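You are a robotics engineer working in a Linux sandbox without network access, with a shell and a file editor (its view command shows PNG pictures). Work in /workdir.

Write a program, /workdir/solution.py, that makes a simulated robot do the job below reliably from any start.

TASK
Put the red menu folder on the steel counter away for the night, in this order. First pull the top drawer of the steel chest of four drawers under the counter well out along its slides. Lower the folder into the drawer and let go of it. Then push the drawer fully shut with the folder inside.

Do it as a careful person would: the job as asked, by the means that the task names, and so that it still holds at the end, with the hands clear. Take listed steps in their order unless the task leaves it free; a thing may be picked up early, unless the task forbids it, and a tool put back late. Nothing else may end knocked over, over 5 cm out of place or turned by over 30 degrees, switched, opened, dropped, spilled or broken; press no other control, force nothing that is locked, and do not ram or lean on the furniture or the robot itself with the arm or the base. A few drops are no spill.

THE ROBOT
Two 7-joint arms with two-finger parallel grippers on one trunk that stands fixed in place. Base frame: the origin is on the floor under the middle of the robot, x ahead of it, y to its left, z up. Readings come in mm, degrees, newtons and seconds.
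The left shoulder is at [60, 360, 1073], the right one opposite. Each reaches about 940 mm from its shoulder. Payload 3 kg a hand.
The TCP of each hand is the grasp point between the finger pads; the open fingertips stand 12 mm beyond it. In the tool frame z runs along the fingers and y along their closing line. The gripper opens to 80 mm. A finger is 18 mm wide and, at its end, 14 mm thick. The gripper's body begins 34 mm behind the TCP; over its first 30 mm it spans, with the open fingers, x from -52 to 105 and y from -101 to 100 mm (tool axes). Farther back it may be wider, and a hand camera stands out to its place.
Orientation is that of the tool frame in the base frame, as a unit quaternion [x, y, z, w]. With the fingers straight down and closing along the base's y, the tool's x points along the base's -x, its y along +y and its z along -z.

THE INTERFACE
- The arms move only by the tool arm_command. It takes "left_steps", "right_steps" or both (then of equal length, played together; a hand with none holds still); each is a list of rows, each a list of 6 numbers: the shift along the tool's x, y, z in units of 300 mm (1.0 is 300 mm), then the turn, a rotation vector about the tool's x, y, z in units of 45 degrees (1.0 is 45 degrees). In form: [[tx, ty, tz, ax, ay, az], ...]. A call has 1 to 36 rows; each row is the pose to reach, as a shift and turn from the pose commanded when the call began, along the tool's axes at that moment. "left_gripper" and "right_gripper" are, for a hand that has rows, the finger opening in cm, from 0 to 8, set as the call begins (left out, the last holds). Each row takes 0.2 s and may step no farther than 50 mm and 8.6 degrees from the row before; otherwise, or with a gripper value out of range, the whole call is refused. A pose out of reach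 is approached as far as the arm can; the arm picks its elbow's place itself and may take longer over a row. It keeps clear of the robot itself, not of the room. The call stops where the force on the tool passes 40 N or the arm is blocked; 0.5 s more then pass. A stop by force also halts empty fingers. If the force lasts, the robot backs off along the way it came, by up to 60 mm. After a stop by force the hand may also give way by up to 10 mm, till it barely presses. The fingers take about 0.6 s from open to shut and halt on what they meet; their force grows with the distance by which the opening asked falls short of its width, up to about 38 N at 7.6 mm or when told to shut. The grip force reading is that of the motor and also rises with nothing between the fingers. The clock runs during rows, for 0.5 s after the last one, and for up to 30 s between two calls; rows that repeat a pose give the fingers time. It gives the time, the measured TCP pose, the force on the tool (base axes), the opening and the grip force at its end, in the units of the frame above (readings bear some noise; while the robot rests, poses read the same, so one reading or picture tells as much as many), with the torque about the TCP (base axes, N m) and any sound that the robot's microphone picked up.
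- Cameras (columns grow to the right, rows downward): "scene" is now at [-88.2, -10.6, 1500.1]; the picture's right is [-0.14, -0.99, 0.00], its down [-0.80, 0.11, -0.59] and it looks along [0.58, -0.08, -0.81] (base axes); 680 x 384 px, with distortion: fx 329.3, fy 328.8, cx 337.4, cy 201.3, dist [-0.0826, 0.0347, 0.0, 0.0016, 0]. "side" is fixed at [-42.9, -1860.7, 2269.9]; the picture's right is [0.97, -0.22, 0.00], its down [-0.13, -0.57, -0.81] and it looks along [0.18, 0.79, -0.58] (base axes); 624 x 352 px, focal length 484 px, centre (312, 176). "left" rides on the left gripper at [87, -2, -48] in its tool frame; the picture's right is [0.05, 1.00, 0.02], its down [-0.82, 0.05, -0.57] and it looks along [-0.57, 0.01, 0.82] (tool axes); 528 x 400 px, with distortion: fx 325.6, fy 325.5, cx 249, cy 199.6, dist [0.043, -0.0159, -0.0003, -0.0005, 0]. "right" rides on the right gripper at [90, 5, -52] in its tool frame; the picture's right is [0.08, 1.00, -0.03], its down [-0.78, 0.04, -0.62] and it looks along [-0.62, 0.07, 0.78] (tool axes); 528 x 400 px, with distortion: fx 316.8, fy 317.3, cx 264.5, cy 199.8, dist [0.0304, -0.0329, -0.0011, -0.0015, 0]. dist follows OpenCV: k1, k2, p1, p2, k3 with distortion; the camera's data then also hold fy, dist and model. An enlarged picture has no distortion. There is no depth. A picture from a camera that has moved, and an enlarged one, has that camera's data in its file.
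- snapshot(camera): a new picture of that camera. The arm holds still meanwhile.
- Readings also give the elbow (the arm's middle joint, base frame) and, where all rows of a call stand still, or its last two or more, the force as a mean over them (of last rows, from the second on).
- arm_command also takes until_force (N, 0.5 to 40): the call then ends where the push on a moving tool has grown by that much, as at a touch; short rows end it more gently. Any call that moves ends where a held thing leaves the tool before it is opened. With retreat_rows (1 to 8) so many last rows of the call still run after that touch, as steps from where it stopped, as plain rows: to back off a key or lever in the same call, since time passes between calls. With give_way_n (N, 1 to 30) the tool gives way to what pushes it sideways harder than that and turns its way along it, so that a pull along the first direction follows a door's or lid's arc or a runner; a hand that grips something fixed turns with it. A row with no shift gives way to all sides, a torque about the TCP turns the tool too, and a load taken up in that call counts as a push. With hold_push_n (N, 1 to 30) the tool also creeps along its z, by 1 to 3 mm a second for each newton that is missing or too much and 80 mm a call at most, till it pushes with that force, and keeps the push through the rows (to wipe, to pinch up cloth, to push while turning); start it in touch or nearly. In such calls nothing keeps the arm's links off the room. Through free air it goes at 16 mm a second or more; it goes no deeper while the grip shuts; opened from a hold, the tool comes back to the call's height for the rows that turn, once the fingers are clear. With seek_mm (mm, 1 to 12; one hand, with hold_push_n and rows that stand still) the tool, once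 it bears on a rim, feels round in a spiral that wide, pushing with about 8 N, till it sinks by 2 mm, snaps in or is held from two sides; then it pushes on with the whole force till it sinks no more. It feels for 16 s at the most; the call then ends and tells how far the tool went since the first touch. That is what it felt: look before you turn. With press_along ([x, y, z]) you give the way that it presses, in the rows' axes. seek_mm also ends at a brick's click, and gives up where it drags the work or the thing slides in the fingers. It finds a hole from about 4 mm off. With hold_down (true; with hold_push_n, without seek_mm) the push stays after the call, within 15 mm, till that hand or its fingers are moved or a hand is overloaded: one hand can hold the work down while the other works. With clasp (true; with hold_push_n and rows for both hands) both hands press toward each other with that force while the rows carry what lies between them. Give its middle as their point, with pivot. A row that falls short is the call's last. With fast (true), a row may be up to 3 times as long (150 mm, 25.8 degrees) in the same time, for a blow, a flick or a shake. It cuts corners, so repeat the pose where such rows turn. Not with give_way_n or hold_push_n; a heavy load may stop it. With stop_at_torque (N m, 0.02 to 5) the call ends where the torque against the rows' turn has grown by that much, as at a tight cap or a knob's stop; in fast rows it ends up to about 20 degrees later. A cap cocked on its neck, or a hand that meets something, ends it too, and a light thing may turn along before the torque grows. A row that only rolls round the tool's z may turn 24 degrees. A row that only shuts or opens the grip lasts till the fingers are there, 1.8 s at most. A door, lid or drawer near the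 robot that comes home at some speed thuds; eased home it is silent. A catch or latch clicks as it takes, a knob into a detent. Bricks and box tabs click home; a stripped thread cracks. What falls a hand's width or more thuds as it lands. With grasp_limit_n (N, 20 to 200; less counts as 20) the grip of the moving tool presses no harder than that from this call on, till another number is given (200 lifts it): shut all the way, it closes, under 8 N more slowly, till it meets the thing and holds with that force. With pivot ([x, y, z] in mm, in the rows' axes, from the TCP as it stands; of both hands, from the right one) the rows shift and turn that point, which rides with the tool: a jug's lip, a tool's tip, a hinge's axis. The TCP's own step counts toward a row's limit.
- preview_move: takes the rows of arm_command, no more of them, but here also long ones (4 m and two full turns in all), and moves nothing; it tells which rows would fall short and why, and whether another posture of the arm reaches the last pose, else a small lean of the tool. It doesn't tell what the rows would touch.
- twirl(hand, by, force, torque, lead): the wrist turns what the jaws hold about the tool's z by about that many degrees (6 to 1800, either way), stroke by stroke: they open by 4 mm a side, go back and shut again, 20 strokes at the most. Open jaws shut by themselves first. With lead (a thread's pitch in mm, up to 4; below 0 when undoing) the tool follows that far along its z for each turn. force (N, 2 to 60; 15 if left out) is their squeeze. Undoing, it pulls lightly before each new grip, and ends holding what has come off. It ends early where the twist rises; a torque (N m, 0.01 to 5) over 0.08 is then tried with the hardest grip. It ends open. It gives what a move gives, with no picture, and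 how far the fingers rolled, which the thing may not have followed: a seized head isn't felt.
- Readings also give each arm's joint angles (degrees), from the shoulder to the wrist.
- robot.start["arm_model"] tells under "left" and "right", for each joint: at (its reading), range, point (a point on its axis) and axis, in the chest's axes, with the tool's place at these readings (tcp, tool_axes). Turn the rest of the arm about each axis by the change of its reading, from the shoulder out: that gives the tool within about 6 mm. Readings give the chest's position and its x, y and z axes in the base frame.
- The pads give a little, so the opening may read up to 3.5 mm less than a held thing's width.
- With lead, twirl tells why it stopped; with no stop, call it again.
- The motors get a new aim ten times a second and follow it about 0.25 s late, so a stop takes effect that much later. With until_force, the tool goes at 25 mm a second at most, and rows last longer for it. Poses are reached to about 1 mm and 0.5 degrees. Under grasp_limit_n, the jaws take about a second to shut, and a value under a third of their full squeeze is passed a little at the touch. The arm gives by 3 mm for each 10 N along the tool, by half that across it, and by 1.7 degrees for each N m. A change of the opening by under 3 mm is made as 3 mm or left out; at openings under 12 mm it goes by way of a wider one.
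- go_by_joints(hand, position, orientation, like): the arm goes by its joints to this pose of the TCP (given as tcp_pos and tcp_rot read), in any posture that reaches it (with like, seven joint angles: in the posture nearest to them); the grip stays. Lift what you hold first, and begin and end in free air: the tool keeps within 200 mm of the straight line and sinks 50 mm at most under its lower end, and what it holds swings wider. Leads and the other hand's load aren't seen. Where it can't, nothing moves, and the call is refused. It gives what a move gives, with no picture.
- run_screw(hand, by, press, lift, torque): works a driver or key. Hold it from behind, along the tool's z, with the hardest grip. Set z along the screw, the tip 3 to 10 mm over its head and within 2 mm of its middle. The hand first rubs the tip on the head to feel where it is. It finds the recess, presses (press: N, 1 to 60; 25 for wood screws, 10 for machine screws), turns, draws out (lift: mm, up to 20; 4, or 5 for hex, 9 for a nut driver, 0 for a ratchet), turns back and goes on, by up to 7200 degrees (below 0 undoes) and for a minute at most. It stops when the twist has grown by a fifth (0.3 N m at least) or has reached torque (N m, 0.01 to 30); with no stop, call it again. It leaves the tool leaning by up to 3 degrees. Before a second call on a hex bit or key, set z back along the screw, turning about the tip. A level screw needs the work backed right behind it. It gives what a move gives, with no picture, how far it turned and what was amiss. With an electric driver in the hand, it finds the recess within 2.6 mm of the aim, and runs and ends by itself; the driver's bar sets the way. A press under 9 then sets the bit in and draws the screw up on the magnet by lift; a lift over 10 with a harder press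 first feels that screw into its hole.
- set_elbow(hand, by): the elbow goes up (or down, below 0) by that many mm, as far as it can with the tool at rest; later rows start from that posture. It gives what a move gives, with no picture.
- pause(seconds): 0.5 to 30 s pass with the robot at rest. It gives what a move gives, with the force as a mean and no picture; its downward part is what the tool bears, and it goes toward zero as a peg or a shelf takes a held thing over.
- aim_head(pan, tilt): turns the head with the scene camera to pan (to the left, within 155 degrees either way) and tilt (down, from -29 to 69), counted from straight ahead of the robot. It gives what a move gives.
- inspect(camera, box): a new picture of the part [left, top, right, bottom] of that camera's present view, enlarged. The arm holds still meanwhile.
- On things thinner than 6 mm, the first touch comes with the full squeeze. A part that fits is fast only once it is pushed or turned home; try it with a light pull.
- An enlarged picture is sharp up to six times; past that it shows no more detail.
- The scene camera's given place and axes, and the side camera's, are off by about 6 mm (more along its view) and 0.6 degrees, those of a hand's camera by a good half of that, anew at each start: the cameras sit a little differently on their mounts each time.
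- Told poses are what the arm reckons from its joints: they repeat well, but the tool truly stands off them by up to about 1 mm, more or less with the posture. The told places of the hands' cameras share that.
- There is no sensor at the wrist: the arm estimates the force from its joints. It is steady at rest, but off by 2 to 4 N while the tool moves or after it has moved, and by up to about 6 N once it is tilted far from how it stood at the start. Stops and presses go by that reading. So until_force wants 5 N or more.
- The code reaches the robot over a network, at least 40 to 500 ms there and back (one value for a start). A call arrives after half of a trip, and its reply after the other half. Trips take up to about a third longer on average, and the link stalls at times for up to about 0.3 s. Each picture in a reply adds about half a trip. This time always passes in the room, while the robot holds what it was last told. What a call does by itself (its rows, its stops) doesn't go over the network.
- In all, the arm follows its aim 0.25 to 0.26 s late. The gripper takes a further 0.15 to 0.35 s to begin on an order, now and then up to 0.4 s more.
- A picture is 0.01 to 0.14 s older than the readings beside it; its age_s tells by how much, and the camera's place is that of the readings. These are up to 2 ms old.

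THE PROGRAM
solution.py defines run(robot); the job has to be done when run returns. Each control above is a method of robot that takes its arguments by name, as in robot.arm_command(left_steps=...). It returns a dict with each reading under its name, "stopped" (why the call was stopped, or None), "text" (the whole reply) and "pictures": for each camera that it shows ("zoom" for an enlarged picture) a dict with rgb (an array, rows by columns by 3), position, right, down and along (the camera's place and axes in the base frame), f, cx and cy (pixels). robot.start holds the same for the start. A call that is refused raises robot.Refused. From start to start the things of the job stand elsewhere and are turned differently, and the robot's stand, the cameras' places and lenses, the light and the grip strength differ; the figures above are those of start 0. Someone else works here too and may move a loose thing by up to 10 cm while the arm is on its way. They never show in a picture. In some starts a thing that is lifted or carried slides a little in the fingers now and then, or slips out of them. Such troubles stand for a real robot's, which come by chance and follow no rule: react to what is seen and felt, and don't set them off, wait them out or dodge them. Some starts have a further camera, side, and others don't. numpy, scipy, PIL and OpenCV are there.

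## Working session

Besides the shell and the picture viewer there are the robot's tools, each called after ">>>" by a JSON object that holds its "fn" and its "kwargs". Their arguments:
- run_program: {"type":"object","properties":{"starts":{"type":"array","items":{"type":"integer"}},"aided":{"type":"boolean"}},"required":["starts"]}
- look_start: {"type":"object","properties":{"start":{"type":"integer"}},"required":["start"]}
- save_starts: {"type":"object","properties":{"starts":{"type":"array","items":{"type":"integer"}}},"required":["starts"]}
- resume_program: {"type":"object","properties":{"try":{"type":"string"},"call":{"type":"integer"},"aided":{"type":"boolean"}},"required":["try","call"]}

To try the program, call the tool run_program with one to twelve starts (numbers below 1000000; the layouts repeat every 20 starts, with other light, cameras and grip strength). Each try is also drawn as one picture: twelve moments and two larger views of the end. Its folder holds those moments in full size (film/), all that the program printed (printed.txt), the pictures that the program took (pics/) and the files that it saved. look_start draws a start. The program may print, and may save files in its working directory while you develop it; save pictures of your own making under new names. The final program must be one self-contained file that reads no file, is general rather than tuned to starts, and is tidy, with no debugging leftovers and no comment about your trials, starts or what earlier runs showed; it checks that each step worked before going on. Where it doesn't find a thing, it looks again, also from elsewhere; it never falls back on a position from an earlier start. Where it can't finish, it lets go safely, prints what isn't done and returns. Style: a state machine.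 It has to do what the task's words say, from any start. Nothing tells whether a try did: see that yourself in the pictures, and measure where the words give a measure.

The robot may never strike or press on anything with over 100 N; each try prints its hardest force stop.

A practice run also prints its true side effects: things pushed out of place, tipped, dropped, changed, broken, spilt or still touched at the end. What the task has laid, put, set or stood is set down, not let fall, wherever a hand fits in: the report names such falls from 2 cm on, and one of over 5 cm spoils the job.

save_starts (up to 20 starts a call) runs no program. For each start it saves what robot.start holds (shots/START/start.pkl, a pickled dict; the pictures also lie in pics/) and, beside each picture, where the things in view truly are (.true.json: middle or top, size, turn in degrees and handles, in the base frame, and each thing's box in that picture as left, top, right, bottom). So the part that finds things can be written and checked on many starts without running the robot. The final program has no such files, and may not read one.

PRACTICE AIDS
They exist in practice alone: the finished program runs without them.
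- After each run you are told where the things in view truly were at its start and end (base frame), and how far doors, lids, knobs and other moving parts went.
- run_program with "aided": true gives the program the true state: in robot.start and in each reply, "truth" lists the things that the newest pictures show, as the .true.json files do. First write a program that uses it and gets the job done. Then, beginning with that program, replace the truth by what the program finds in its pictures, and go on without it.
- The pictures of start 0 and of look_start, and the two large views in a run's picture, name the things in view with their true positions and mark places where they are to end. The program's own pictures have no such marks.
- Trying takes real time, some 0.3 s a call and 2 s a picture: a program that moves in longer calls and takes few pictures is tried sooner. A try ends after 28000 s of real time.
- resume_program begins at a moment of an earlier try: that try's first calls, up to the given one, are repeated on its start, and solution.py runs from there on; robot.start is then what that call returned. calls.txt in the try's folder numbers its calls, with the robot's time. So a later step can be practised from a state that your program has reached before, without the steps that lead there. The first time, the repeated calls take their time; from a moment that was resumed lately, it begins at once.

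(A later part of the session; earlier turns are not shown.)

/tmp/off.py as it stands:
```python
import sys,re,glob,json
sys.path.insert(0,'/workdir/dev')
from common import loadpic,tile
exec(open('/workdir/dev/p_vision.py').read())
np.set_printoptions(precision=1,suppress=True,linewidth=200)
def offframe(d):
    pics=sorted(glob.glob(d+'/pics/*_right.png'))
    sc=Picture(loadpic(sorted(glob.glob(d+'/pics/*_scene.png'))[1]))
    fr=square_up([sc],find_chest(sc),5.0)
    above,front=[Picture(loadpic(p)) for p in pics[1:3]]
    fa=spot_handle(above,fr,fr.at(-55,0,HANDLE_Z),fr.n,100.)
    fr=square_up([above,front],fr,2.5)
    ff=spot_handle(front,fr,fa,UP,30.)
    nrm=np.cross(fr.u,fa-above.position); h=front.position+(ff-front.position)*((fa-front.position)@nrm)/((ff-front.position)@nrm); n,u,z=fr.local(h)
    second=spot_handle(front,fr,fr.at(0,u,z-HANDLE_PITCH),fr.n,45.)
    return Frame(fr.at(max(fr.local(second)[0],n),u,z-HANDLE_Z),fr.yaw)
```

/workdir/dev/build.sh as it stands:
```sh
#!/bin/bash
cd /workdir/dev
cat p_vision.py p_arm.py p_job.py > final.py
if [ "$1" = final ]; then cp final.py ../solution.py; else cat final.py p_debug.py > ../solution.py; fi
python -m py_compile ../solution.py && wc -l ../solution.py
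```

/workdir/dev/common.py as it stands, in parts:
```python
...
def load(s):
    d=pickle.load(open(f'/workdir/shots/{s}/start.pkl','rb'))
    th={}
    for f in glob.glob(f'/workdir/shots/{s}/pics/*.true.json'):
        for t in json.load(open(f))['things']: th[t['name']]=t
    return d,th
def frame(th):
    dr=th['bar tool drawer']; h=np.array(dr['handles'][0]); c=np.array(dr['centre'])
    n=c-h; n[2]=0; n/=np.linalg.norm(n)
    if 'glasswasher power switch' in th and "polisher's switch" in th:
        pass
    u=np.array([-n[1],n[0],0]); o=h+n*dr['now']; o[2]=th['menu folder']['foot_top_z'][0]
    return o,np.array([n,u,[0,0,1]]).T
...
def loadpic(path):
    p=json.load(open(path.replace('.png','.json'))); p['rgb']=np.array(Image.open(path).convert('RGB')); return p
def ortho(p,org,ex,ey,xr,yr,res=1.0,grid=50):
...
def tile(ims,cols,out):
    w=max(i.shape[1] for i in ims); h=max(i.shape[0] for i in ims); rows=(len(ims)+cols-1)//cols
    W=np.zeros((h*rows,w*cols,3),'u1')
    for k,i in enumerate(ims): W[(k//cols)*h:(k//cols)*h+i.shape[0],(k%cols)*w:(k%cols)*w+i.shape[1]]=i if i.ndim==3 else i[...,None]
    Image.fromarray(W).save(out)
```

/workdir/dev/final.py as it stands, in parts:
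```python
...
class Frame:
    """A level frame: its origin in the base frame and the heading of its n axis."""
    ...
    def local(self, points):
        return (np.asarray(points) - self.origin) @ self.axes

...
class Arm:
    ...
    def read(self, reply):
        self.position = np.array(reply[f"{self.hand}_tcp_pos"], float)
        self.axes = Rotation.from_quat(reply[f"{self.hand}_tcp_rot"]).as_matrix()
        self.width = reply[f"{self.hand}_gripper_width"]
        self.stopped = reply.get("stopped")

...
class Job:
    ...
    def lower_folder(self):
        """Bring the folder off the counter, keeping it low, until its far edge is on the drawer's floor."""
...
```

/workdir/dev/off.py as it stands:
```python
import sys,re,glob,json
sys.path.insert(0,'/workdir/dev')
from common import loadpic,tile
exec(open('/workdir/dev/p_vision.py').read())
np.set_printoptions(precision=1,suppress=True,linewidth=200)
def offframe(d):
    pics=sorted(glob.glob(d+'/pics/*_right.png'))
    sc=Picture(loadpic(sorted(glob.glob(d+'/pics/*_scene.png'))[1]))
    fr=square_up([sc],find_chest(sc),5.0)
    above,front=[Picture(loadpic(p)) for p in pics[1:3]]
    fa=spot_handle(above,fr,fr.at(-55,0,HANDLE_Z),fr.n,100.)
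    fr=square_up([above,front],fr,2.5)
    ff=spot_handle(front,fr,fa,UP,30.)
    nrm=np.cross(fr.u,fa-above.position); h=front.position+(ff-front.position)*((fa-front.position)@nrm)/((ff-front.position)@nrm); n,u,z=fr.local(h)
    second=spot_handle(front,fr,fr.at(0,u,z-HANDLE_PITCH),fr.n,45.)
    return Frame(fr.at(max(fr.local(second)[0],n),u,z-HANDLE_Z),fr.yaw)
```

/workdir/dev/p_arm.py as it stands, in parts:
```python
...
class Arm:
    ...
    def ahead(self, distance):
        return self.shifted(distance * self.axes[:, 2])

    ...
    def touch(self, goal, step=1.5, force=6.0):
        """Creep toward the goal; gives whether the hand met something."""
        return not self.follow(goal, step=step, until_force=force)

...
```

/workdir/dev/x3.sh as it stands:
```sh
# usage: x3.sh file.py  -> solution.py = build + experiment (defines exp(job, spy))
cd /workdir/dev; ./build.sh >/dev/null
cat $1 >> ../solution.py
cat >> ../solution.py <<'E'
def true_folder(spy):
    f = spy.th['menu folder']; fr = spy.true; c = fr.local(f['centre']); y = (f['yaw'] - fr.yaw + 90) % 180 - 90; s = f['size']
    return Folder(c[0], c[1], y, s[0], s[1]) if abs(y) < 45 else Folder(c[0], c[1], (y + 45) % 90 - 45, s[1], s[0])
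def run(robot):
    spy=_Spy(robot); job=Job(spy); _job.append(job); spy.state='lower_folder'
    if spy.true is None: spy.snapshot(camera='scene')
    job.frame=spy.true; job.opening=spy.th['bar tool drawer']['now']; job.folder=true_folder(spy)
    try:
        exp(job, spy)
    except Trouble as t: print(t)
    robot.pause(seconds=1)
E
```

>>> {"fn": "run_program", "kwargs": {"starts": [8,12,13,14,16,18,19,1,4,17], "aided": true}}

```text
start 8: the program ran to its end; ended at 156 s after 79 calls; force stops 1, the hardest at 40 N; side effects: none; picture: runs/041_start8/film.png
truly, at the start (base frame, mm): bar tool drawer middle [890.0, 22.0, 699.0], slid to 0.0 (shut 0.0, open 484.0); menu folder middle [793.0, -77.0, 865.0], turned 1.0 degrees; polishing brush middle [836.0, 151.0, 1028.0], turned to 0.0 degrees (shut 0.0, open 360.0); polisher's switch middle [711.0, 149.0, 897.0], turned to -0.0 degrees (shut 0.0, open 50.0); highball glass middle [753.0, -332.0, 927.0], turned -168.0 degrees; beer glass middle [729.0, -524.0, 930.0], turned 96.0 degrees; glasswasher power switch middle [710.0, -359.0, 762.0], turned to 50.0 degrees (shut 0.0, open 50.0); tumbler middle [877.0, -338.0, 907.0], turned 128.0 degrees; glasswasher programme dial middle [717.0, -459.0, 755.0], turned to -0.0 degrees (shut 0.0, open 90.0)
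truly, at the end (base frame, mm): bar tool drawer middle [890.0, 22.0, 699.0], slid to -0.0 (shut 0.0, open 484.0); menu folder middle [1060.0, -22.0, 662.0], turned 1.0 degrees
truly, parts that move: bar tool drawer slides from 0 (shut) to 484 (open) mm: 0 at the start, 0 to 396.7 on the way, -0 at the end; polishing brush turns from 0 (shut) to 360 (open) degrees: 0 at the start, 0 to 0 on the way, 0 at the end; polisher's switch turns from 0 (shut) to 50 (open) degrees: -0 at the start, -0 to -0 on the way, -0 at the end; glasswasher power switch turns from 0 (shut) to 50 (open) degrees: 50 at the start, 50 to 50 on the way, 50 at the end; glasswasher programme dial turns from 0 (shut) to 90 (open) degrees: -0 at the start, -0 to -0 on the way, -0 at the end; coaster drawer slides from 0 (shut) to 484 (open) mm: 0 at the start, 0 to 0 on the way, 0 at the end; cloth drawer slides from 0 (shut) to 484 (open) mm: 0 at the start, 0 to 0 on the way, 0 at the end; lid of the olive well turns from 0 (shut) to 95 (open) degrees: -0 at the start, -0 to -0 on the way, -0 at the end

start 12: the program ran to its end; ended at 174 s after 79 calls; force stops 1, the hardest at 40 N; side effects: none; picture: runs/041_start12/film.png
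truly, at the start (base frame, mm): bar tool drawer middle [834.0, 141.0, 699.0], slid to 56.1 (shut 0.0, open 484.0); menu folder middle [884.0, 22.0, 865.0], turned 6.0 degrees; highball glass middle [761.0, -237.0, 928.0], turned -83.0 degrees; polisher's switch middle [705.0, 263.0, 898.0], turned to -0.0 degrees (shut 0.0, open 50.0); tumbler middle [857.0, -258.0, 908.0], turned 129.0 degrees; polishing brush middle [830.0, 271.0, 1029.0], turned to 0.0 degrees (shut 0.0, open 360.0); glasswasher power switch middle [725.0, -244.0, 762.0], turned to 50.0 degrees (shut 0.0, open 50.0); beer glass middle [807.0, -405.0, 930.0], turned -171.0 degrees
truly, at the end (base frame, mm): bar tool drawer middle [889.0, 144.0, 699.0], slid to -0.0 (shut 0.0, open 484.0); menu folder middle [1024.0, 111.0, 663.0], turned 4.0 degrees
truly, parts that move: bar tool drawer slides from 0 (shut) to 484 (open) mm: 56.1 at the start, -0 to 396.7 on the way, -0 at the end; polisher's switch turns from 0 (shut) to 50 (open) degrees: -0 at the start, -0 to -0 on the way, -0 at the end; polishing brush turns from 0 (shut) to 360 (open) degrees: 0 at the start, 0 to 0 on the way, 0 at the end; glasswasher power switch turns from 0 (shut) to 50 (open) degrees: 50 at the start, 50 to 50 on the way, 50 at the end; coaster drawer slides from 0 (shut) to 484 (open) mm: 0 at the start, 0 to 0 on the way, 0 at the end; lid of the olive well turns from 0 (shut) to 95 (open) degrees: -0 at the start, -0 to -0 on the way, -0 at the end; lid of the cherry well turns from 0 (shut) to 95 (open) degrees: -0 at the start, -0 to -0 on the way, -0 at the end; lid of the onion well turns from 0 (shut) to 95 (open) degrees: -0 at the start, -0 to -0 on the way, -0 at the end

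start 13: the program ran to its end; ended at 171 s after 79 calls; force stops 1, the hardest at 41 N; side effects: none; picture: runs/041_start13/film.png
truly, at the start (base frame, mm): bar tool drawer middle [859.0, 28.0, 707.0], slid to 31.1 (shut 0.0, open 484.0); menu folder middle [875.0, -70.0, 874.0], turned 3.0 degrees; highball glass middle [773.0, -331.0, 936.0], turned -95.0 degrees; polisher's switch middle [707.0, 150.0, 906.0], turned to -0.0 degrees (shut 0.0, open 50.0); polishing brush middle [832.0, 157.0, 1037.0], turned to 0.0 degrees (shut 0.0, open 360.0); beer glass middle [824.0, -456.0, 938.0], turned 156.0 degrees; glasswasher power switch middle [722.0, -357.0, 770.0], turned to 50.0 degrees (shut 0.0, open 50.0); glasswasher programme dial middle [732.0, -457.0, 763.0], turned to -0.0 degrees (shut 0.0, open 90.0); orange middle [845.0, -619.0, 898.0], turned -130.0 degrees
truly, at the end (base frame, mm): bar tool drawer middle [890.0, 29.0, 707.0], slid to -0.0 (shut 0.0, open 484.0); menu folder middle [1080.0, -6.0, 671.0], turned 3.0 degrees
truly, parts that move: bar tool drawer slides from 0 (shut) to 484 (open) mm: 31.1 at the start, 0 to 407.8 on the way, -0 at the end; polisher's switch turns from 0 (shut) to 50 (open) degrees: -0 at the start, -0 to -0 on the way, -0 at the end; polishing brush turns from 0 (shut) to 360 (open) degrees: 0 at the start, 0 to 0 on the way, 0 at the end; glasswasher power switch turns from 0 (shut) to 50 (open) degrees: 50 at the start, 50 to 50 on the way, 50 at the end; glasswasher programme dial turns from 0 (shut) to 90 (open) degrees: -0 at the start, -0 to -0 on the way, -0 at the end; coaster drawer slides from 0 (shut) to 484 (open) mm: 0 at the start, 0 to 0 on the way, 0 at the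 end; lid of the olive well turns from 0 (shut) to 95 (open) degrees: -0 at the start, -0 to -0 on the way, -0 at the end; lid of the cherry well turns from 0 (shut) to 95 (open) degrees: -0 at the start, -0 to -0 on the way, -0 at the end

start 14: the program ran to its end; ended at 251 s after 112 calls; force stops 0; side effects: none; picture: runs/041_start14/film.png
truly, at the start (base frame, mm): bar tool drawer middle [844.0, -200.0, 702.0], slid to 0.0 (shut 0.0, open 484.0); menu folder middle [717.0, -320.0, 868.0], turned -29.0 degrees; highball glass middle [506.0, -405.0, 930.0], turned -168.0 degrees; tumbler middle [567.0, -510.0, 911.0], turned 164.0 degrees; polisher's switch middle [808.0, 17.0, 901.0], turned to -0.0 degrees (shut 0.0, open 50.0); beer glass middle [327.0, -489.0, 933.0], turned 70.0 degrees; glasswasher power switch middle [446.0, -341.0, 765.0], turned to 50.0 degrees (shut 0.0, open 50.0); polishing brush middle [898.0, -71.0, 1032.0], turned to 0.0 degrees (shut 0.0, open 360.0); glasswasher programme dial middle [381.0, -416.0, 758.0], turned to -0.0 degrees (shut 0.0, open 90.0)
truly, at the end (base frame, mm): bar tool drawer middle [844.0, -200.0, 702.0], slid to -0.0 (shut 0.0, open 484.0); menu folder middle [943.0, -347.0, 666.0], turned -45.0 degrees; beer glass middle [327.0, -489.0, 933.0], turned 70.0 degrees; highball glass middle [506.0, -405.0, 930.0], turned -168.0 degrees; tumbler middle [567.0, -510.0, 911.0], turned 164.0 degrees; orange middle [261.0, -587.0, 893.0], turned 23.0 degrees; orange middle [385.0, -664.0, 893.0], turned 116.0 degrees
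truly, parts that move: bar tool drawer slides from 0 (shut) to 484 (open) mm: 0 at the start, 0 to 404.7 on the way, -0 at the end; polisher's switch turns from 0 (shut) to 50 (open) degrees: -0 at the start, -0 to -0 on the way, -0 at the end; glasswasher power switch turns from 0 (shut) to 50 (open) degrees: 50 at the start, 50 to 50 on the way, 50 at the end; polishing brush turns from 0 (shut) to 360 (open) degrees: 0 at the start, 0 to 0 on the way, 0 at the end; glasswasher programme dial turns from 0 (shut) to 90 (open) degrees: -0 at the start, -0 to -0 on the way, -0 at the end; coaster drawer slides from 0 (shut) to 484 (open) mm: 0 at the start, 0 to 0 on the way, 0 at the end; cloth drawer slides from 0 (shut) to 484 (open) mm: 0 at the start, 0 to 0 on the way, 0 at the end; lid of the olive well turns from 0 (shut) to 95 (open) degrees: -0 at the start, -0 to -0 on the way, -0 at the end
Setback in close_drawer: the right hand fell short of its goal
Setback in close_drawer: the right hand fell short of its goal
Setback in close_drawer: the right hand fell short of its goal

start 16: the program ran to its end; ended at 166 s after 79 calls; force stops 0; side effects: none; picture: runs/041_start16/film.png
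truly, at the start (base frame, mm): bar tool drawer middle [866.0, 98.0, 695.0], slid to 60.4 (shut 0.0, open 484.0); menu folder middle [860.0, -45.0, 862.0], turned -163.0 degrees; highball glass middle [775.0, -250.0, 924.0], turned -164.0 degrees; beer glass middle [777.0, -444.0, 926.0], turned 113.0 degrees; glasswasher power switch middle [725.0, -274.0, 758.0], turned to 50.0 degrees (shut 0.0, open 50.0); polisher's switch middle [755.0, 233.0, 894.0], turned to -0.0 degrees (shut 0.0, open 50.0); tumbler middle [941.0, -297.0, 904.0], turned 123.0 degrees; glasswasher programme dial middle [726.0, -375.0, 751.0], turned to -0.0 degrees (shut 0.0, open 90.0); orange middle [757.0, -576.0, 886.0], turned 60.0 degrees; polishing brush middle [880.0, 228.0, 1025.0], turned to 0.0 degrees (shut 0.0, open 360.0)
truly, at the end (base frame, mm): bar tool drawer middle [927.0, 96.0, 695.0], slid to -0.0 (shut 0.0, open 484.0); menu folder middle [1090.0, 46.0, 659.0], turned 178.0 degrees
truly, parts that move: bar tool drawer slides from 0 (shut) to 484 (open) mm: 60.4 at the start, -0 to 398.1 on the way, -0 at the end; glasswasher power switch turns from 0 (shut) to 50 (open) degrees: 50 at the start, 50 to 50 on the way, 50 at the end; polisher's switch turns from 0 (shut) to 50 (open) degrees: -0 at the start, -0 to -0 on the way, -0 at the end; glasswasher programme dial turns from 0 (shut) to 90 (open) degrees: -0 at the start, -0 to -0 on the way, -0 at the end; polishing brush turns from 0 (shut) to 360 (open) degrees: 0 at the start, 0 to 0 on the way, 0 at the end; coaster drawer slides from 0 (shut) to 484 (open) mm: 0 at the start, 0 to 0 on the way, 0 at the end; lid of the olive well turns from 0 (shut) to 95 (open) degrees: -0 at the start, -0 to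 -0 on the way, -0 at the end; lid of the cherry well turns from 0 (shut) to 95 (open) degrees: -0 at the start, -0 to -0 on the way, -0 at the end

start 18: the program ran to its end; ended at 168 s after 79 calls; force stops 0; side effects: none; picture: runs/041_start18/film.png
truly, at the start (base frame, mm): bar tool drawer middle [913.0, 4.0, 702.0], slid to 0.0 (shut 0.0, open 484.0); menu folder middle [842.0, -96.0, 868.0], turned 1.0 degrees; polisher's switch middle [734.0, 131.0, 901.0], turned to -0.0 degrees (shut 0.0, open 50.0); polishing brush middle [860.0, 133.0, 1032.0], turned to 0.0 degrees (shut 0.0, open 360.0); highball glass middle [796.0, -410.0, 930.0], turned -168.0 degrees; glasswasher power switch middle [731.0, -377.0, 765.0], turned to 50.0 degrees (shut 0.0, open 50.0); beer glass middle [779.0, -527.0, 933.0], turned 101.0 degrees; glasswasher programme dial middle [738.0, -477.0, 758.0], turned to -0.0 degrees (shut 0.0, open 90.0)
truly, at the end (base frame, mm): bar tool drawer middle [913.0, 4.0, 702.0], slid to 0.0 (shut 0.0, open 484.0); menu folder middle [1087.0, -38.0, 666.0], turned 0.0 degrees
truly, parts that move: bar tool drawer slides from 0 (shut) to 484 (open) mm: 0 at the start, 0 to 399.4 on the way, 0 at the end; polisher's switch turns from 0 (shut) to 50 (open) degrees: -0 at the start, -0 to -0 on the way, -0 at the end; polishing brush turns from 0 (shut) to 360 (open) degrees: 0 at the start, 0 to 0 on the way, 0 at the end; glasswasher power switch turns from 0 (shut) to 50 (open) degrees: 50 at the start, 50 to 50 on the way, 50 at the end; glasswasher programme dial turns from 0 (shut) to 90 (open) degrees: -0 at the start, -0 to -0 on the way, -0 at the end; coaster drawer slides from 0 (shut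) to 484 (open) mm: 0 at the start, 0 to 0 on the way, 0 at the end; cloth drawer slides from 0 (shut) to 484 (open) mm: 0 at the start, 0 to 0 on the way, 0 at the end; lid of the olive well turns from 0 (shut) to 95 (open) degrees: -0 at the start, -0 to -0 on the way, -0 at the end

start 19: the program ran to its end; ended at 156 s after 79 calls; force stops 0; side effects: none; picture: runs/041_start19/film.png
truly, at the start (base frame, mm): bar tool drawer middle [856.0, -56.0, 711.0], slid to 47.4 (shut 0.0, open 484.0); menu folder middle [838.0, -175.0, 878.0], turned 5.0 degrees; polishing brush middle [852.0, 74.0, 1041.0], turned to 0.0 degrees (shut 0.0, open 360.0); polisher's switch middle [727.0, 75.0, 910.0], turned to -0.0 degrees (shut 0.0, open 50.0); highball glass middle [732.0, -420.0, 940.0], turned -169.0 degrees; glasswasher power switch middle [714.0, -433.0, 774.0], turned to 50.0 degrees (shut 0.0, open 50.0); beer glass middle [801.0, -549.0, 942.0], turned 83.0 degrees
truly, at the end (base frame, mm): bar tool drawer middle [903.0, -56.0, 711.0], slid to -0.0 (shut 0.0, open 484.0); menu folder middle [1073.0, -110.0, 675.0], turned 0.0 degrees; highball glass middle [732.0, -420.0, 940.0], turned -169.0 degrees
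truly, parts that move: bar tool drawer slides from 0 (shut) to 484 (open) mm: 47.4 at the start, -0 to 401.9 on the way, -0 at the end; polishing brush turns from 0 (shut) to 360 (open) degrees: 0 at the start, 0 to 0 on the way, 0 at the end; polisher's switch turns from 0 (shut) to 50 (open) degrees: -0 at the start, -0 to -0 on the way, -0 at the end; glasswasher power switch turns from 0 (shut) to 50 (open) degrees: 50 at the start, 50 to 50 on the way, 50 at the end; glasswasher programme dial turns from 0 (shut) to 90 (open) degrees: -0 at the start, -0 to -0 on the way, -0 at the end; coaster drawer slides from 0 (shut) to 484 (open) mm: 0 at the start, 0 to 0 on the way, 0 at the end; lid of the olive well turns from 0 (shut) to 95 (open) degrees: -0 at the start, -0 to -0 on the way, -0 at the end; lid of the cherry well turns from 0 (shut) to 95 (open) degrees: -0 at the start, -0 to -0 on the way, -0 at the end

start 1: the program ran to its end; ended at 159 s after 68 calls; force stops 0; side effects: none; picture: runs/041_start1/film.png
truly, at the start (base frame, mm): bar tool drawer middle [961.0, 168.0, 713.0], slid to 0.0 (shut 0.0, open 484.0); menu folder middle [870.0, 60.0, 879.0], turned 4.0 degrees; polisher's switch middle [775.0, 284.0, 911.0], turned to -0.0 degrees (shut 0.0, open 50.0); polishing brush middle [900.0, 294.0, 1043.0], turned to 0.0 degrees (shut 0.0, open 360.0); highball glass middle [863.0, -174.0, 941.0], turned -129.0 degrees
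truly, at the end (base frame, mm): bar tool drawer middle [961.0, 168.0, 713.0], slid to 0.0 (shut 0.0, open 484.0); menu folder middle [946.0, 150.0, 676.0], turned 5.0 degrees
truly, parts that move: bar tool drawer slides from 0 (shut) to 484 (open) mm: 0 at the start, 0 to 403.3 on the way, 0 at the end; polisher's switch turns from 0 (shut) to 50 (open) degrees: -0 at the start, -0 to -0 on the way, -0 at the end; polishing brush turns from 0 (shut) to 360 (open) degrees: 0 at the start, 0 to 0 on the way, 0 at the end; glasswasher power switch turns from 0 (shut) to 50 (open) degrees: 50 at the start, 50 to 50 on the way, 50 at the end; glasswasher programme dial turns from 0 (shut) to 90 (open) degrees: -0 at the start, -0 to -0 on the way, -0 at the end; coaster drawer slides from 0 (shut) to 484 (open) mm: 0 at the start, 0 to 0 on the way, 0 at the end; cloth drawer slides from 0 (shut) to 484 (open) mm: 0 at the start, 0 to 0 on the way, 0 at the end; lid of the olive well turns from 0 (shut) to 95 (open) degrees: -0 at the start, -0 to -0 on the way, -0 at the end
Setback in lower_folder: the right hand was stopped: stopped in row 16 (right hand): the held thing left the tool; the commanded pose is now the measured one

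start 4: the program ran to its end; ended at 177 s after 79 calls; force stops 0; side effects: none; picture: runs/041_start4/film.png
truly, at the start (base frame, mm): bar tool drawer middle [803.0, 2.0, 694.0], slid to 77.2 (shut 0.0, open 484.0); menu folder middle [791.0, -109.0, 861.0], turned 3.0 degrees; polisher's switch middle [696.0, 126.0, 893.0], turned to -0.0 degrees (shut 0.0, open 50.0); polishing brush middle [821.0, 133.0, 1024.0], turned to 0.0 degrees (shut 0.0, open 360.0); highball glass middle [777.0, -321.0, 923.0], turned -105.0 degrees; beer glass middle [743.0, -493.0, 926.0], turned 84.0 degrees; glasswasher power switch middle [715.0, -382.0, 758.0], turned to 50.0 degrees (shut 0.0, open 50.0); glasswasher programme dial middle [726.0, -481.0, 750.0], turned to -0.0 degrees (shut 0.0, open 90.0); tumbler middle [867.0, -466.0, 903.0], turned -174.0 degrees
truly, at the end (base frame, mm): bar tool drawer middle [880.0, 7.0, 694.0], slid to 0.0 (shut 0.0, open 484.0); menu folder middle [1011.0, -41.0, 658.0], turned 3.0 degrees
truly, parts that move: bar tool drawer slides from 0 (shut) to 484 (open) mm: 77.2 at the start, 0 to 396.3 on the way, 0 at the end; polisher's switch turns from 0 (shut) to 50 (open) degrees: -0 at the start, -0 to -0 on the way, -0 at the end; polishing brush turns from 0 (shut) to 360 (open) degrees: 0 at the start, 0 to 0 on the way, 0 at the end; glasswasher power switch turns from 0 (shut) to 50 (open) degrees: 50 at the start, 50 to 50 on the way, 50 at the end; glasswasher programme dial turns from 0 (shut) to 90 (open) degrees: -0 at the start, -0 to -0 on the way, -0 at the end; coaster drawer slides from 0 (shut) to 484 (open) mm: 0 at the start, 0 to 0 on the way, 0 at the end; lid of the olive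 well turns from 0 (shut) to 95 (open) degrees: -0 at the start, -0 to -0 on the way, -0 at the end; lid of the cherry well turns from 0 (shut) to 95 (open) degrees: -0 at the start, -0 to -0 on the way, -0 at the end

start 17: the program ran to its end; ended at 186 s after 79 calls; force stops 0; side effects: none; picture: runs/041_start17/film.png
truly, at the start (base frame, mm): bar tool drawer middle [771.0, -106.0, 701.0], slid to 76.9 (shut 0.0, open 484.0); menu folder middle [799.0, -250.0, 867.0], turned 158.0 degrees; highball glass middle [740.0, -448.0, 929.0], turned -131.0 degrees; polisher's switch middle [678.0, 29.0, 899.0], turned to -0.0 degrees (shut 0.0, open 50.0); glasswasher power switch middle [642.0, -478.0, 764.0], turned to 50.0 degrees (shut 0.0, open 50.0); polishing brush middle [803.0, 22.0, 1030.0], turned to 0.0 degrees (shut 0.0, open 360.0); tumbler middle [805.0, -538.0, 909.0], turned -153.0 degrees; glasswasher programme dial middle [642.0, -578.0, 757.0], turned to 0.0 degrees (shut 0.0, open 90.0); beer glass middle [763.0, -667.0, 932.0], turned 157.0 degrees
truly, at the end (base frame, mm): bar tool drawer middle [848.0, -110.0, 701.0], slid to -0.0 (shut 0.0, open 484.0); menu folder middle [1009.0, -165.0, 664.0], turned 177.0 degrees
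truly, parts that move: bar tool drawer slides from 0 (shut) to 484 (open) mm: 76.9 at the start, -0 to 400.7 on the way, -0 at the end; polisher's switch turns from 0 (shut) to 50 (open) degrees: -0 at the start, -0 to -0 on the way, -0 at the end; glasswasher power switch turns from 0 (shut) to 50 (open) degrees: 50 at the start, 50 to 50 on the way, 50 at the end; polishing brush turns from 0 (shut) to 360 (open) degrees: 0 at the start, 0 to 0 on the way, 0 at the end; glasswasher programme dial turns from 0 (shut) to 90 (open) degrees: 0 at the start, 0 to 0 on the way, 0 at the end; coaster drawer slides from 0 (shut) to 484 (open) mm: 0 at the start, 0 to 0 on the way, 0 at the end; lid of the olive well turns from 0 (shut) to 95 (open) degrees: -0 at the start, -0 to -0 on the way, -0 at the end; lid of the cherry well turns from 0 (shut) to 95 (open) degrees: -0 at the start, -0 to -0 on the way, -0 at the end
```

```bash
cd /workdir/runs; grep -h "=> frame\|=> folder" 041_start1/log.txt; grep -A5 "STATE lower_folder" 041_start1/log.txt | cut -c1-290; grep -l "held thing left" */log.txt | while read f; do echo $f $(grep -B1 "held thing left" $f | tail -2 | cut -c1-130); done; echo; grep -A12 -m1 "STATE close_drawer" 041_start14/log.txt | cut -c1-220; grep -B1 "STATE recover" 041_start14/log.txt | cut -c1-220
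```

```text
  => frame err [-0.8  2.2 -8.6] yaw err -0.27 opening None
  => frame err [-2.8 -6.8 -4.2] yaw err 0.15 opening 0.5378702479136543
  => frame err [-2.8 -6.8  0.1] yaw err 0.15 opening 400.3967735048517
  => folder [ 135. -106.] yaw -0.1 size 286.0 202.6
  => folder [  72.7 -113. ] yaw -0.0 size 274.1 202.5
STATE lower_folder
   45 t102 R 17 [-191.6  -48.9   46.1] pitch 48 F [-1.1 -1.6 -0.9] w 0.0 g 31.1 q [ 32  25  12 115 -84  29  20]  row 16 (right hand): the held thing left the tool; the commanded pose is n ['heard: thud'] | in tool [-30. 155. 180.] tilt 1 foot -203 D395.5
STATE recover
   46 t104 R  6 [-191.7  -48.9  200.7] pitch 48 F [-1.  -1.9 -0.8] w 0.0 g 31.0 q [ 28  10  18 116 -59  34  -5]    | in tool [-30. 260. 295.] tilt 0 foot -203 D395.5
   47 go_by_joints   folder [-185.8  -17.  -192.6] yaw 1 tilt 0 size [277.0, 206.0, 21.0] drawer 395.5
STATE take_stock
013_start0/log.txt 47 t104 R 31 [-125.9 -36.4 20.3] pitch 74 F [0.2 0.4 1.4] w 27.7 q [ 37 20 3 127 -28 22 -30] {'until_force': 6.0} stoppe 48 t105 R 4 [-133.1 -36.7 42.3] pitch 75 F [0.7 0.9 0.6] w 37.0 q [ 36 16 5 128 -24 26 -33] stopped in row 4 (right ha
013_start3/log.txt 44 t91 R 4 [ -30.5 -150. 35.7] pitch 0 F [-1. -1.6 -5.9] w 21.3 q [ 42 28 -16 133 -157 68 89] 45 t96 R 21 [-116.3 -42.3 -5.1] pitch 75 F [-1.2 -0.5 0.7] w 0.0 q [ 32 22 -1 130 -22 16 -45] stopped in row 21 (right
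013_start5/log.txt 47 t96 R 31 [-123.1 -35. 9.9] pitch 73 F [-0.8 0.5 2.4] w 27.6 q [ 33 16 -10 137 -22 13 -41] {'until_force': 6.0} stop 48 t96 R 4 [-129.8 -36. 29.6] pitch 75 F [-0.1 0.2 0.4] w 24.4 q [ 32 13 -8 138 -20 17 -44] stopped in row 3 (right
013_start9/log.txt 43 t100 R 4 [ -25. -141.5 36.5] pitch 1 F [-3.3 -1.2 -3.8] w 21.8 q [ 32 34 21 125 -94 100 66] 44 t104 R 23 [-153.6 -43.4 124.9] pitch 66 F [-1.4 -0.7 -0.2] w 0.0 q [ 17 20 36 110 -41 63 27] stopped in row 20 (right
014_start9/log.txt 7 t109 R 2 [-203.6 -89.4 202.9] pitch 45 F [-2.3 0.2 -3.6] w 21.8 q [ 26 12 39 112 -50 82 36] | in tool [ 0. 0. 8 t111 R 2 [-187. -64.3 181.7] pitch 53 F [-1.4 -0.2 -0.6] w 0.0 q [ 24 15 37 109 -47 76 33] row 2 (right hand): the
018_start9/log.txt 9 t144 R 19 [-134.8 -39.8 65.5] pitch 75 F [-1.1 -0.2 -2.5] w 21.8 q [ 10 27 38 111 -40 54 25] | in tool [ 1. 1. 10 t147 R 19 [-197.9 -101.8 194.5] pitch 42 F [-1.2 -0.5 -0.2] w 0.0 q [ 25 11 40 115 -53 82 38] row 11 (right hand): the
019_start9/log.txt 3 t117 R 23 [-154.4 -39.5 66.1] pitch 74 F [-0.5 -1. -3.6] w 21.8 q [ 11 27 40 111 -41 55 27] | in tool [ -0. 0. 4 t120 R 23 [-274.1 -114. 188.7] pitch 37 F [-1.6 -1.9 0.5] w 0.0 q [ 34 17 42 110 -54 94 46] row 13 (right hand): the
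021_start9/log.txt 3 t98 R 4 [ -40.8 -143.1 35.7] pitch 0 F [-2.9 -0.9 -1.8] w 21.8 q [ 33 35 22 124 -93 102 67] | in tool [ -0. 0. 12 4 t103 R 22 [-163. -39. 140.2] pitch 65 F [-1.5 -1.1 -0.6] w 0.0 q [ 18 20 37 108 -41 66 28] row 19 (right hand): the
022_start9/log.txt 5 t109 R 21 [ -58.1 -145. 35.1] pitch 0 F [-4.5 -1.3 -2. ] w 21.8 q [ 33 36 24 124 -92 104 67] | in tool [ 1. 1. 1 6 t114 R 21 [-251.3 -40.6 59.9] pitch 35 F [-1. -1.1 -0.5] w 0.0 q [ 39 40 35 97 -68 93 52] row 20 (right hand): the
024_start2/log.txt STATE lay_folder 50 t106 R 11 [-126.1 -109.1 100.8] pitch 79 F [-0.6 -0.1 -0.3] w 0.0 q [ 46 0 -24 139 -8 31 -63] row 4 (right hand): the
024_start23/log.txt 44 t96 R 4 [ -19.5 -148.1 35. ] pitch 0 F [-1.2 -1.5 -1.3] w 21.1 q [ 42 30 -17 131 -160 67 91] | in tool [-1. 45 t101 R 25 [-132. -104.6 53.6] pitch 76 F [-0.2 0.3 1. ] w 0.0 q [ 40 9 -12 138 -8 21 -62] row 22 (right hand): the
025_start9/log.txt 15 t174 R 6 [-199.5 -39.1 279.3] pitch 60 F [-0.4 -1.5 -3. ] w 21.8 q [ 20 15 42 95 -40 84 23] | in tool [ -0. 1. 16 t182 R 36 [-265.9 -119.1 297.7] pitch 36 F [-1.6 -0.2 -0.8] w 0.0 q [ 33 9 43 104 -52 100 35] row 35 (right hand): the
026_start9/log.txt 5 t106 R 28 [-169.7 -49.1 181.4] pitch 65 F [-1. -0.4 -2.4] w 21.8 q [ 17 14 37 110 -37 65 19] | in tool [ 12. 0. 6 t109 R 28 [-213. -86.4 190.2] pitch 50 F [-1.8 -1.1 -0.1] w 0.0 q [ 25 10 38 115 -48 74 31] row 10 (right hand): the
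027_start9/log.txt 6 t108 R 28 [-167.4 -40.1 171.8] pitch 65 F [-1.6 -1.2 -2.3] w 21.8 g 23.2 q [ 15 18 41 106 -40 69 26] | in tool [ -0 7 t111 R 28 [-215.9 -75.7 184.4] pitch 47 F [-1.2 -1.2 -0.1] w 0.0 g 18.1 q [ 26 17 41 109 -51 83 38] row 9 (right hand
028_start9/log.txt 10 t134 R 6 [-166.7 -39.8 172.5] pitch 65 F [-0.6 -0.1 -3.9] w 21.8 g 22.8 q [ 16 18 40 106 -40 69 26] | in tool [ 1 11 t141 R 36 [-203.8 -66.6 180.7] pitch 52 F [-0.6 0. 1. ] w 0.0 g 18.1 q [ 24 16 39 108 -48 78 35] row 31 (right han
029_start2/log.txt 54 t101 R 10 [-187.2 -142.9 161.4] pitch 30 F [ 0.3 1.9 -2.2] w 20.4 g 29.7 q [ 22 -22 -1 157 -125 23 48] | in to 55 t104 R 24 [-238.9 -122.8 193.5] pitch 40 F [0.3 2.4 1.2] w 0.0 g 23.0 q [ 17 -36 4 165 -79 13 4] row 18 (right hand):
029_start49/log.txt 48 t125 R 28 [-175. -75. 176.7] pitch 65 F [-0.5 0.8 -4. ] w 21.8 g 45.1 q [ 19 10 36 114 -34 66 24] | in tool [ -3 49 t130 R 28 [-241.1 -123. 192. ] pitch 42 F [ 0.6 2.2 -1.6] w 0.0 g 30.0 q [ 31 10 39 115 -50 85 41] row 21 (right han
030_start9/log.txt rim 5 t108 R 22 [-120.9 -113.5 258.2] pitch 89 F [-0.3 -1.3 0.5] w 0.0 g 18.5 q [ 16 -3 24 116 2 67 -8] row 17 (right han
032_start15/log.txt STATE lower_folder 53 t103 R 23 [-179.5 -42.3 21.8] pitch 35 F [-0.3 1.8 -0.9] w 0.0 g 26.9 q [ 44 25 -7 121 -107 34 51] row 21 (ri
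032_start2/log.txt STATE lower_folder 44 t88 R 23 [-242.1 -45.5 156.4] pitch 40 F [-1.2 -0.9 2.3] w 0.0 g 23.0 q [ 30 -22 8 158 -88 24 24] row 15 (right hand
032_start23/log.txt STATE lower_folder 45 t101 R 18 [-149.9 -77.8 -16.2] pitch 38 F [-0.9 0.6 1.3] w 0.0 g 18.5 q [ 42 19 -9 135 -138 29 71] row 17 (ri
032_start3/log.txt STATE lower_folder 45 t97 R 18 [-142.7 -81.6 -52.7] pitch 36 F [-1.7 0.4 -0.5] w 0.0 g 33.9 q [ 42 25 -8 133 -142 33 77] row 18 (rig
035_start35/log.txt STATE lower_folder 44 t87 R 23 [-139.2 -51.3 -25.9] pitch 31 F [-0.7 0.2 0.1] w 0.0 g 21.5 q [ 34 34 2 115 -118 39 57] row 23 (rig
035_start40/log.txt 64 t149 R 22 [ 6.7 2.7 -132.8] pitch 8 F [ 4.2 6.2 -0.7] w 12.1 g 22.6 q [ 53 61 -8 95 -130 60 77] {'until_for 65 t150 R 6 [ 17.9 2.5 -133.3] pitch 8 F [0.9 2.6 0.4] w 0.0 g 16.9 q [ 52 62 -8 92 -131 59 76] {'hold_push_n':
037_start9/log.txt 71 t174 R 22 [ 6.3 -16.2 -132.8] pitch 9 F [-4.5 1.5 0.2] w 11.8 g 23.6 q [ 41 67 8 83 -93 87 60] {'until_force': 25 72 t176 R 6 [ 19.9 -17.9 -132.5] pitch 8 F [-3.3 0. -0.2] w 0.0 g 18.4 q [ 40 67 8 83 -93 87 60] {'hold_push_n': 28.
038_start5/log.txt 73 t140 R 23 [ 6.3 0.5 -133.5] pitch 8 F [ 0.2 3. -1.7] w 12.0 g 24.8 q [ 42 58 -13 105 -138 61 87] {'until_for 74 t142 R 6 [ 18.6 -0.5 -133.4] pitch 8 F [-0.2 2.1 -2.4] w 0.0 g 18.8 q [ 41 59 -13 103 -138 60 86] {'hold_push_
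038_start7/log.txt STATE lower_folder 45 t99 R 18 [-195.3 -45.5 72.6] pitch 46 F [0.6 1.3 1.1] w 0.0 g 20.6 q [ 25 9 12 134 -92 26 28] row 16 (right hand):
040_start7/log.txt 6 t104 R 2 [-213.7 -62.1 176.5] pitch 37 F [-0.1 0.4 -1.9] w 21.2 g 27.8 q [ 25 -8 12 141 -88 26 23] | in tool [ 4 7 t105 R 2 [-216.7 -41.7 157.2] pitch 42 F [-1. -0.9 1.2] w 0.0 g 20.9 q [ 26 -4 13 139 -81 28 19] row 2 (right hand
041_start1/log.txt STATE lower_folder 45 t102 R 17 [-191.6 -48.9 46.1] pitch 48 F [-1.1 -1.6 -0.9] w 0.0 g 31.1 q [ 32 25 12 115 -84 29 20] row 16 (right han

STATE close_drawer
   60 go_by_joints   folder [  -5.5  -36.  -191.6] yaw -1 tilt 0 size [289.0, 198.0, 21.0] drawer 404.3 opener [-218.  241.] -88
   61 t127 R  6 [-358.4    2.1  -26.3] pitch 90 F [ 0.9 -0.8 -1.3] w 64.0 g 0.1 q [66 40 -9 97  9 43  6] {'right_gripper': 6.4}   D404.3
   62 t129 R  6 [-358.2    1.2  -67.4] pitch 90 F [ 1.3  0.2 -0.7] w 64.0 g 0.0 q [65 45 -9 96  9 40  7] {'until_force': 12.0}   D404.3
   63 t131 R  3 [-358.     1.   -67.4] pitch 90 F [ 1.7  0.4 -1.2] w 23.1 g 24.5 q [65 45 -8 96  9 40  6] {'right_gripper': 0.0}   D404.4
   64 t134 R 14 [-157.8    0.4  -67.3] pitch 90 F [-0.9  7.7 -1.2] w 23.1 g 24.0 q [ 49  43 -10  99  11  38 -12]    D204.0
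   65 t137 R  3 [-157.5    0.4  -67.3] pitch 90 F [-0.9 -0.1 -1.1] w 64.2 g 0.2 q [ 49  43 -10  99  11  38 -12] {'right_gripper': 6.4}   D203.7
   66 t139 R  6 [-188.9   -0.6  130.7] pitch 90 F [-0.7 -0.7 -1.3] w 64.2 g 0.0 q [ 52  25 -11  98   5  59  -5]    D203.7
   67 go_by_joints   folder [ 194.6  -37.  -191.6] yaw -1 tilt 0 size [289.0, 198.0, 21.0] drawer 203.7
   68 t144 R  9 [-236.4   -0.5 -111.5] pitch 32 F [ 3.5  2.6 -2.9] w 46.2 g 0.0 q [ 46  63  20  79 -74  84  54] {'right_gripper': 4.6}   D203.7
   69 t146 R  4 [-206.5    0.1 -131. ] pitch 32 F [ 1.3  2.9 -1.5] w 46.2 g 0.0 q [ 44  64  18  79 -76  82  54] {'until_force': 15.0}   D203.7
   70 t148 R  3 [-206.5   -0.  -130.5] pitch 32 F [ 1.4  2.7 -1.4] w 11.9 g 24.1 q [ 44  64  18  79 -76  82  54] {'give_way_n': 3.0, 'right_gripper': 0.0}   D204.1
   71 t151 R 15 [ -27.4   -0.4 -131.9] pitch 8 F [-1.3  9.8 -2.8] w 11.9 g 24.3 q [ 44  71   3  74 -88  85  55]    D23.8
   72 t157 R 23 [   4.3   -1.7 -133. ] pitch 8 F [-22.    7.5  -3. ] w 11.9 g 24.3 q [ 42  71   1  74 -89  82  55] {'until_force': 25.0}   D-0.0
STATE recover
--
   83 t183 R 23 [   4.7   -2.  -133.2] pitch 9 F [-20.   -4.2 -13.5] w 11.9 g 24.0 q [  32   72   14   75 -100   89   55] {'until_force': 25.0}   D-0.0
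STATE recover
--
   94 t211 R 23 [   4.8   -2.7 -133.3] pitch 8 F [-20.3  -4.1 -12.5] w 11.9 g 24.1 q [  33   72   14   75 -100   89   55] {'until_force': 25.0}   D-0.0
STATE recover
```

```bash
cd /workdir/dev; sed -i 's/return not self.follow(goal, step=step, until_force=force)/return not self.follow(goal, step=step, slack=np.inf, until_force=force)/' p_arm.py
cat > /tmp/e.py <<'E'
LANDING_N=-65.
def exp(job, spy):
    arm=job.arm; job.thickness=arm.width; job.grip_depth=31.
    job.route=[arm.ahead(0.)]
    job.lower_folder()
E
./x3.sh /tmp/e.py
```

```text
(no output)
```

>>> {"fn": "resume_program", "kwargs": {"try": "038_start7", "call": 44, "aided": true}}

```text
start 7: the program ran to its end; ended at 103 s after 3 calls; force stops 0; side effects: menu folder tipped; menu folder is still touched; picture: runs/042_start7/film.png
truly, at the start (base frame, mm): bar tool drawer middle [840.0, 24.0, 711.0], slid to 96.5 (shut 0.0, open 484.0); menu folder middle [857.0, -83.0, 878.0], turned 4.0 degrees; highball glass middle [797.0, -340.0, 940.0], turned -115.0 degrees; glasswasher power switch middle [756.0, -356.0, 774.0], turned to 50.0 degrees (shut 0.0, open 50.0); polisher's switch middle [757.0, 152.0, 910.0], turned to -0.0 degrees (shut 0.0, open 50.0); beer glass middle [879.0, -484.0, 942.0], turned 113.0 degrees; tumbler middle [945.0, -374.0, 920.0], turned 122.0 degrees; polishing brush middle [882.0, 154.0, 1041.0], turned to 0.0 degrees (shut 0.0, open 360.0); glasswasher programme dial middle [763.0, -456.0, 767.0], turned to -0.0 degrees (shut 0.0, open 90.0)
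truly, at the end (base frame, mm): bar tool drawer middle [541.0, 18.0, 711.0], slid to 394.9 (shut 0.0, open 484.0); menu folder middle [561.0, -28.0, 783.0], turned 1.0 degrees; bar tool drawer top [655.0, 20.0, 665.0], turned -89.0 degrees; polisher's switch middle [757.0, 152.0, 910.0], turned to -0.0 degrees (shut 0.0, open 50.0); bottle opener middle [556.0, 231.0, 666.0], turned -89.0 degrees; highball glass middle [797.0, -340.0, 940.0], turned -115.0 degrees
truly, parts that move: bar tool drawer slides from 0 (shut) to 484 (open) mm: 96.5 at the start, 96.5 to 394.9 on the way, 394.9 at the end; glasswasher power switch turns from 0 (shut) to 50 (open) degrees: 50 at the start, 50 to 50 on the way, 50 at the end; polisher's switch turns from 0 (shut) to 50 (open) degrees: -0 at the start, -0 to -0 on the way, -0 at the end; polishing brush turns from 0 (shut) to 360 (open) degrees: 0 at the start, 0 to 0 on the way, 0 at the end; glasswasher programme dial turns from 0 (shut) to 90 (open) degrees: -0 at the start, -0 to -0 on the way, -0 at the end; coaster drawer slides from 0 (shut) to 484 (open) mm: 0 at the start, 0 to 0 on the way, 0 at the end
```

```bash
cd /workdir/runs; d=$(ls -d 0* | tail -1); echo $d; cut -c1-290 $d/log.txt
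```

```text
042_start7
STATE lower_folder
    1 t100 R 19 [-224.2  -40.9   16.5] pitch 50 F [-0.6 -1.6 -0.5] w 21.2 g 28.0 q [ 25  14  13 135 -98  26  36]    | in tool [  3.   0. 114.] tilt 50 foot -190 D394.9
    2 t101 R  3 [-223.3  -42.5    3.2] pitch 50 F [-0.3 -2.   1.3] w 21.2 g 27.8 q [ 26  16  13 134 -99  27  38] {'until_force': 10.0}   | in tool [  3.   0. 113.] tilt 50 foot -202 D394.9
```

```bash
cd /workdir/dev; ls ../runs/040_start7/film ../runs/038_start7/pics/*.png | tr '\n' ' '; cat > /tmp/a.py <<'E'
exec(open('/tmp/off.py').read())
import common
ims=[]
for d,s in (('038_start7',7),('041_start1',1)):
    o,A=common.frame(common.load(s)[1]); T=Frame(o,np.degrees(np.arctan2(A[1,0],A[0,0])))
    pics=sorted(glob.glob(f'/workdir/runs/{d}/pics/*_right.png'))
    p=loadpic(pics[3]); print(T.local(p['position']))
    ims.append(common.ortho(p,T.origin,T.u,T.n,(200,-300),(120,-100),0.7,20))
from PIL import Image
for f in sorted(glob.glob('/workdir/runs/040_start7/film/*.png'))[-4:]: ims.append(np.array(Image.open(f).convert('RGB')))
tile(ims,2,'/tmp/t.png')
E
python /tmp/a.py
```

```text
../runs/038_start7/pics/000_left.png ../runs/038_start7/pics/000_right.png ../runs/038_start7/pics/000_scene.png ../runs/038_start7/pics/000_side.png ../runs/038_start7/pics/005_scene.png ../runs/038_start7/pics/009_right.png ../runs/038_start7/pics/011_right.png ../runs/038_start7/pics/032_scene.png ../runs/038_start7/pics/036_right.png ../runs/038_start7/pics/038_right.png ../runs/038_start7/pics/047_right.png ../runs/038_start7/pics/052_right.png ../runs/038_start7/pics/056_right.png ../runs/038_start7/pics/063_scene.png ../runs/038_start7/pics/086_right.png  ../runs/040_start7/film: 00_0s.png 01_13s.png 02_18s.png 03_30s.png 04_41s.png 05_46s.png 06_59s.png 07_65s.png 08_76s.png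 09_91s.png 10_97s.png 11_107s.png [  40.8 -109.5  367.3]
[  31.5 -106.3  366. ]
```

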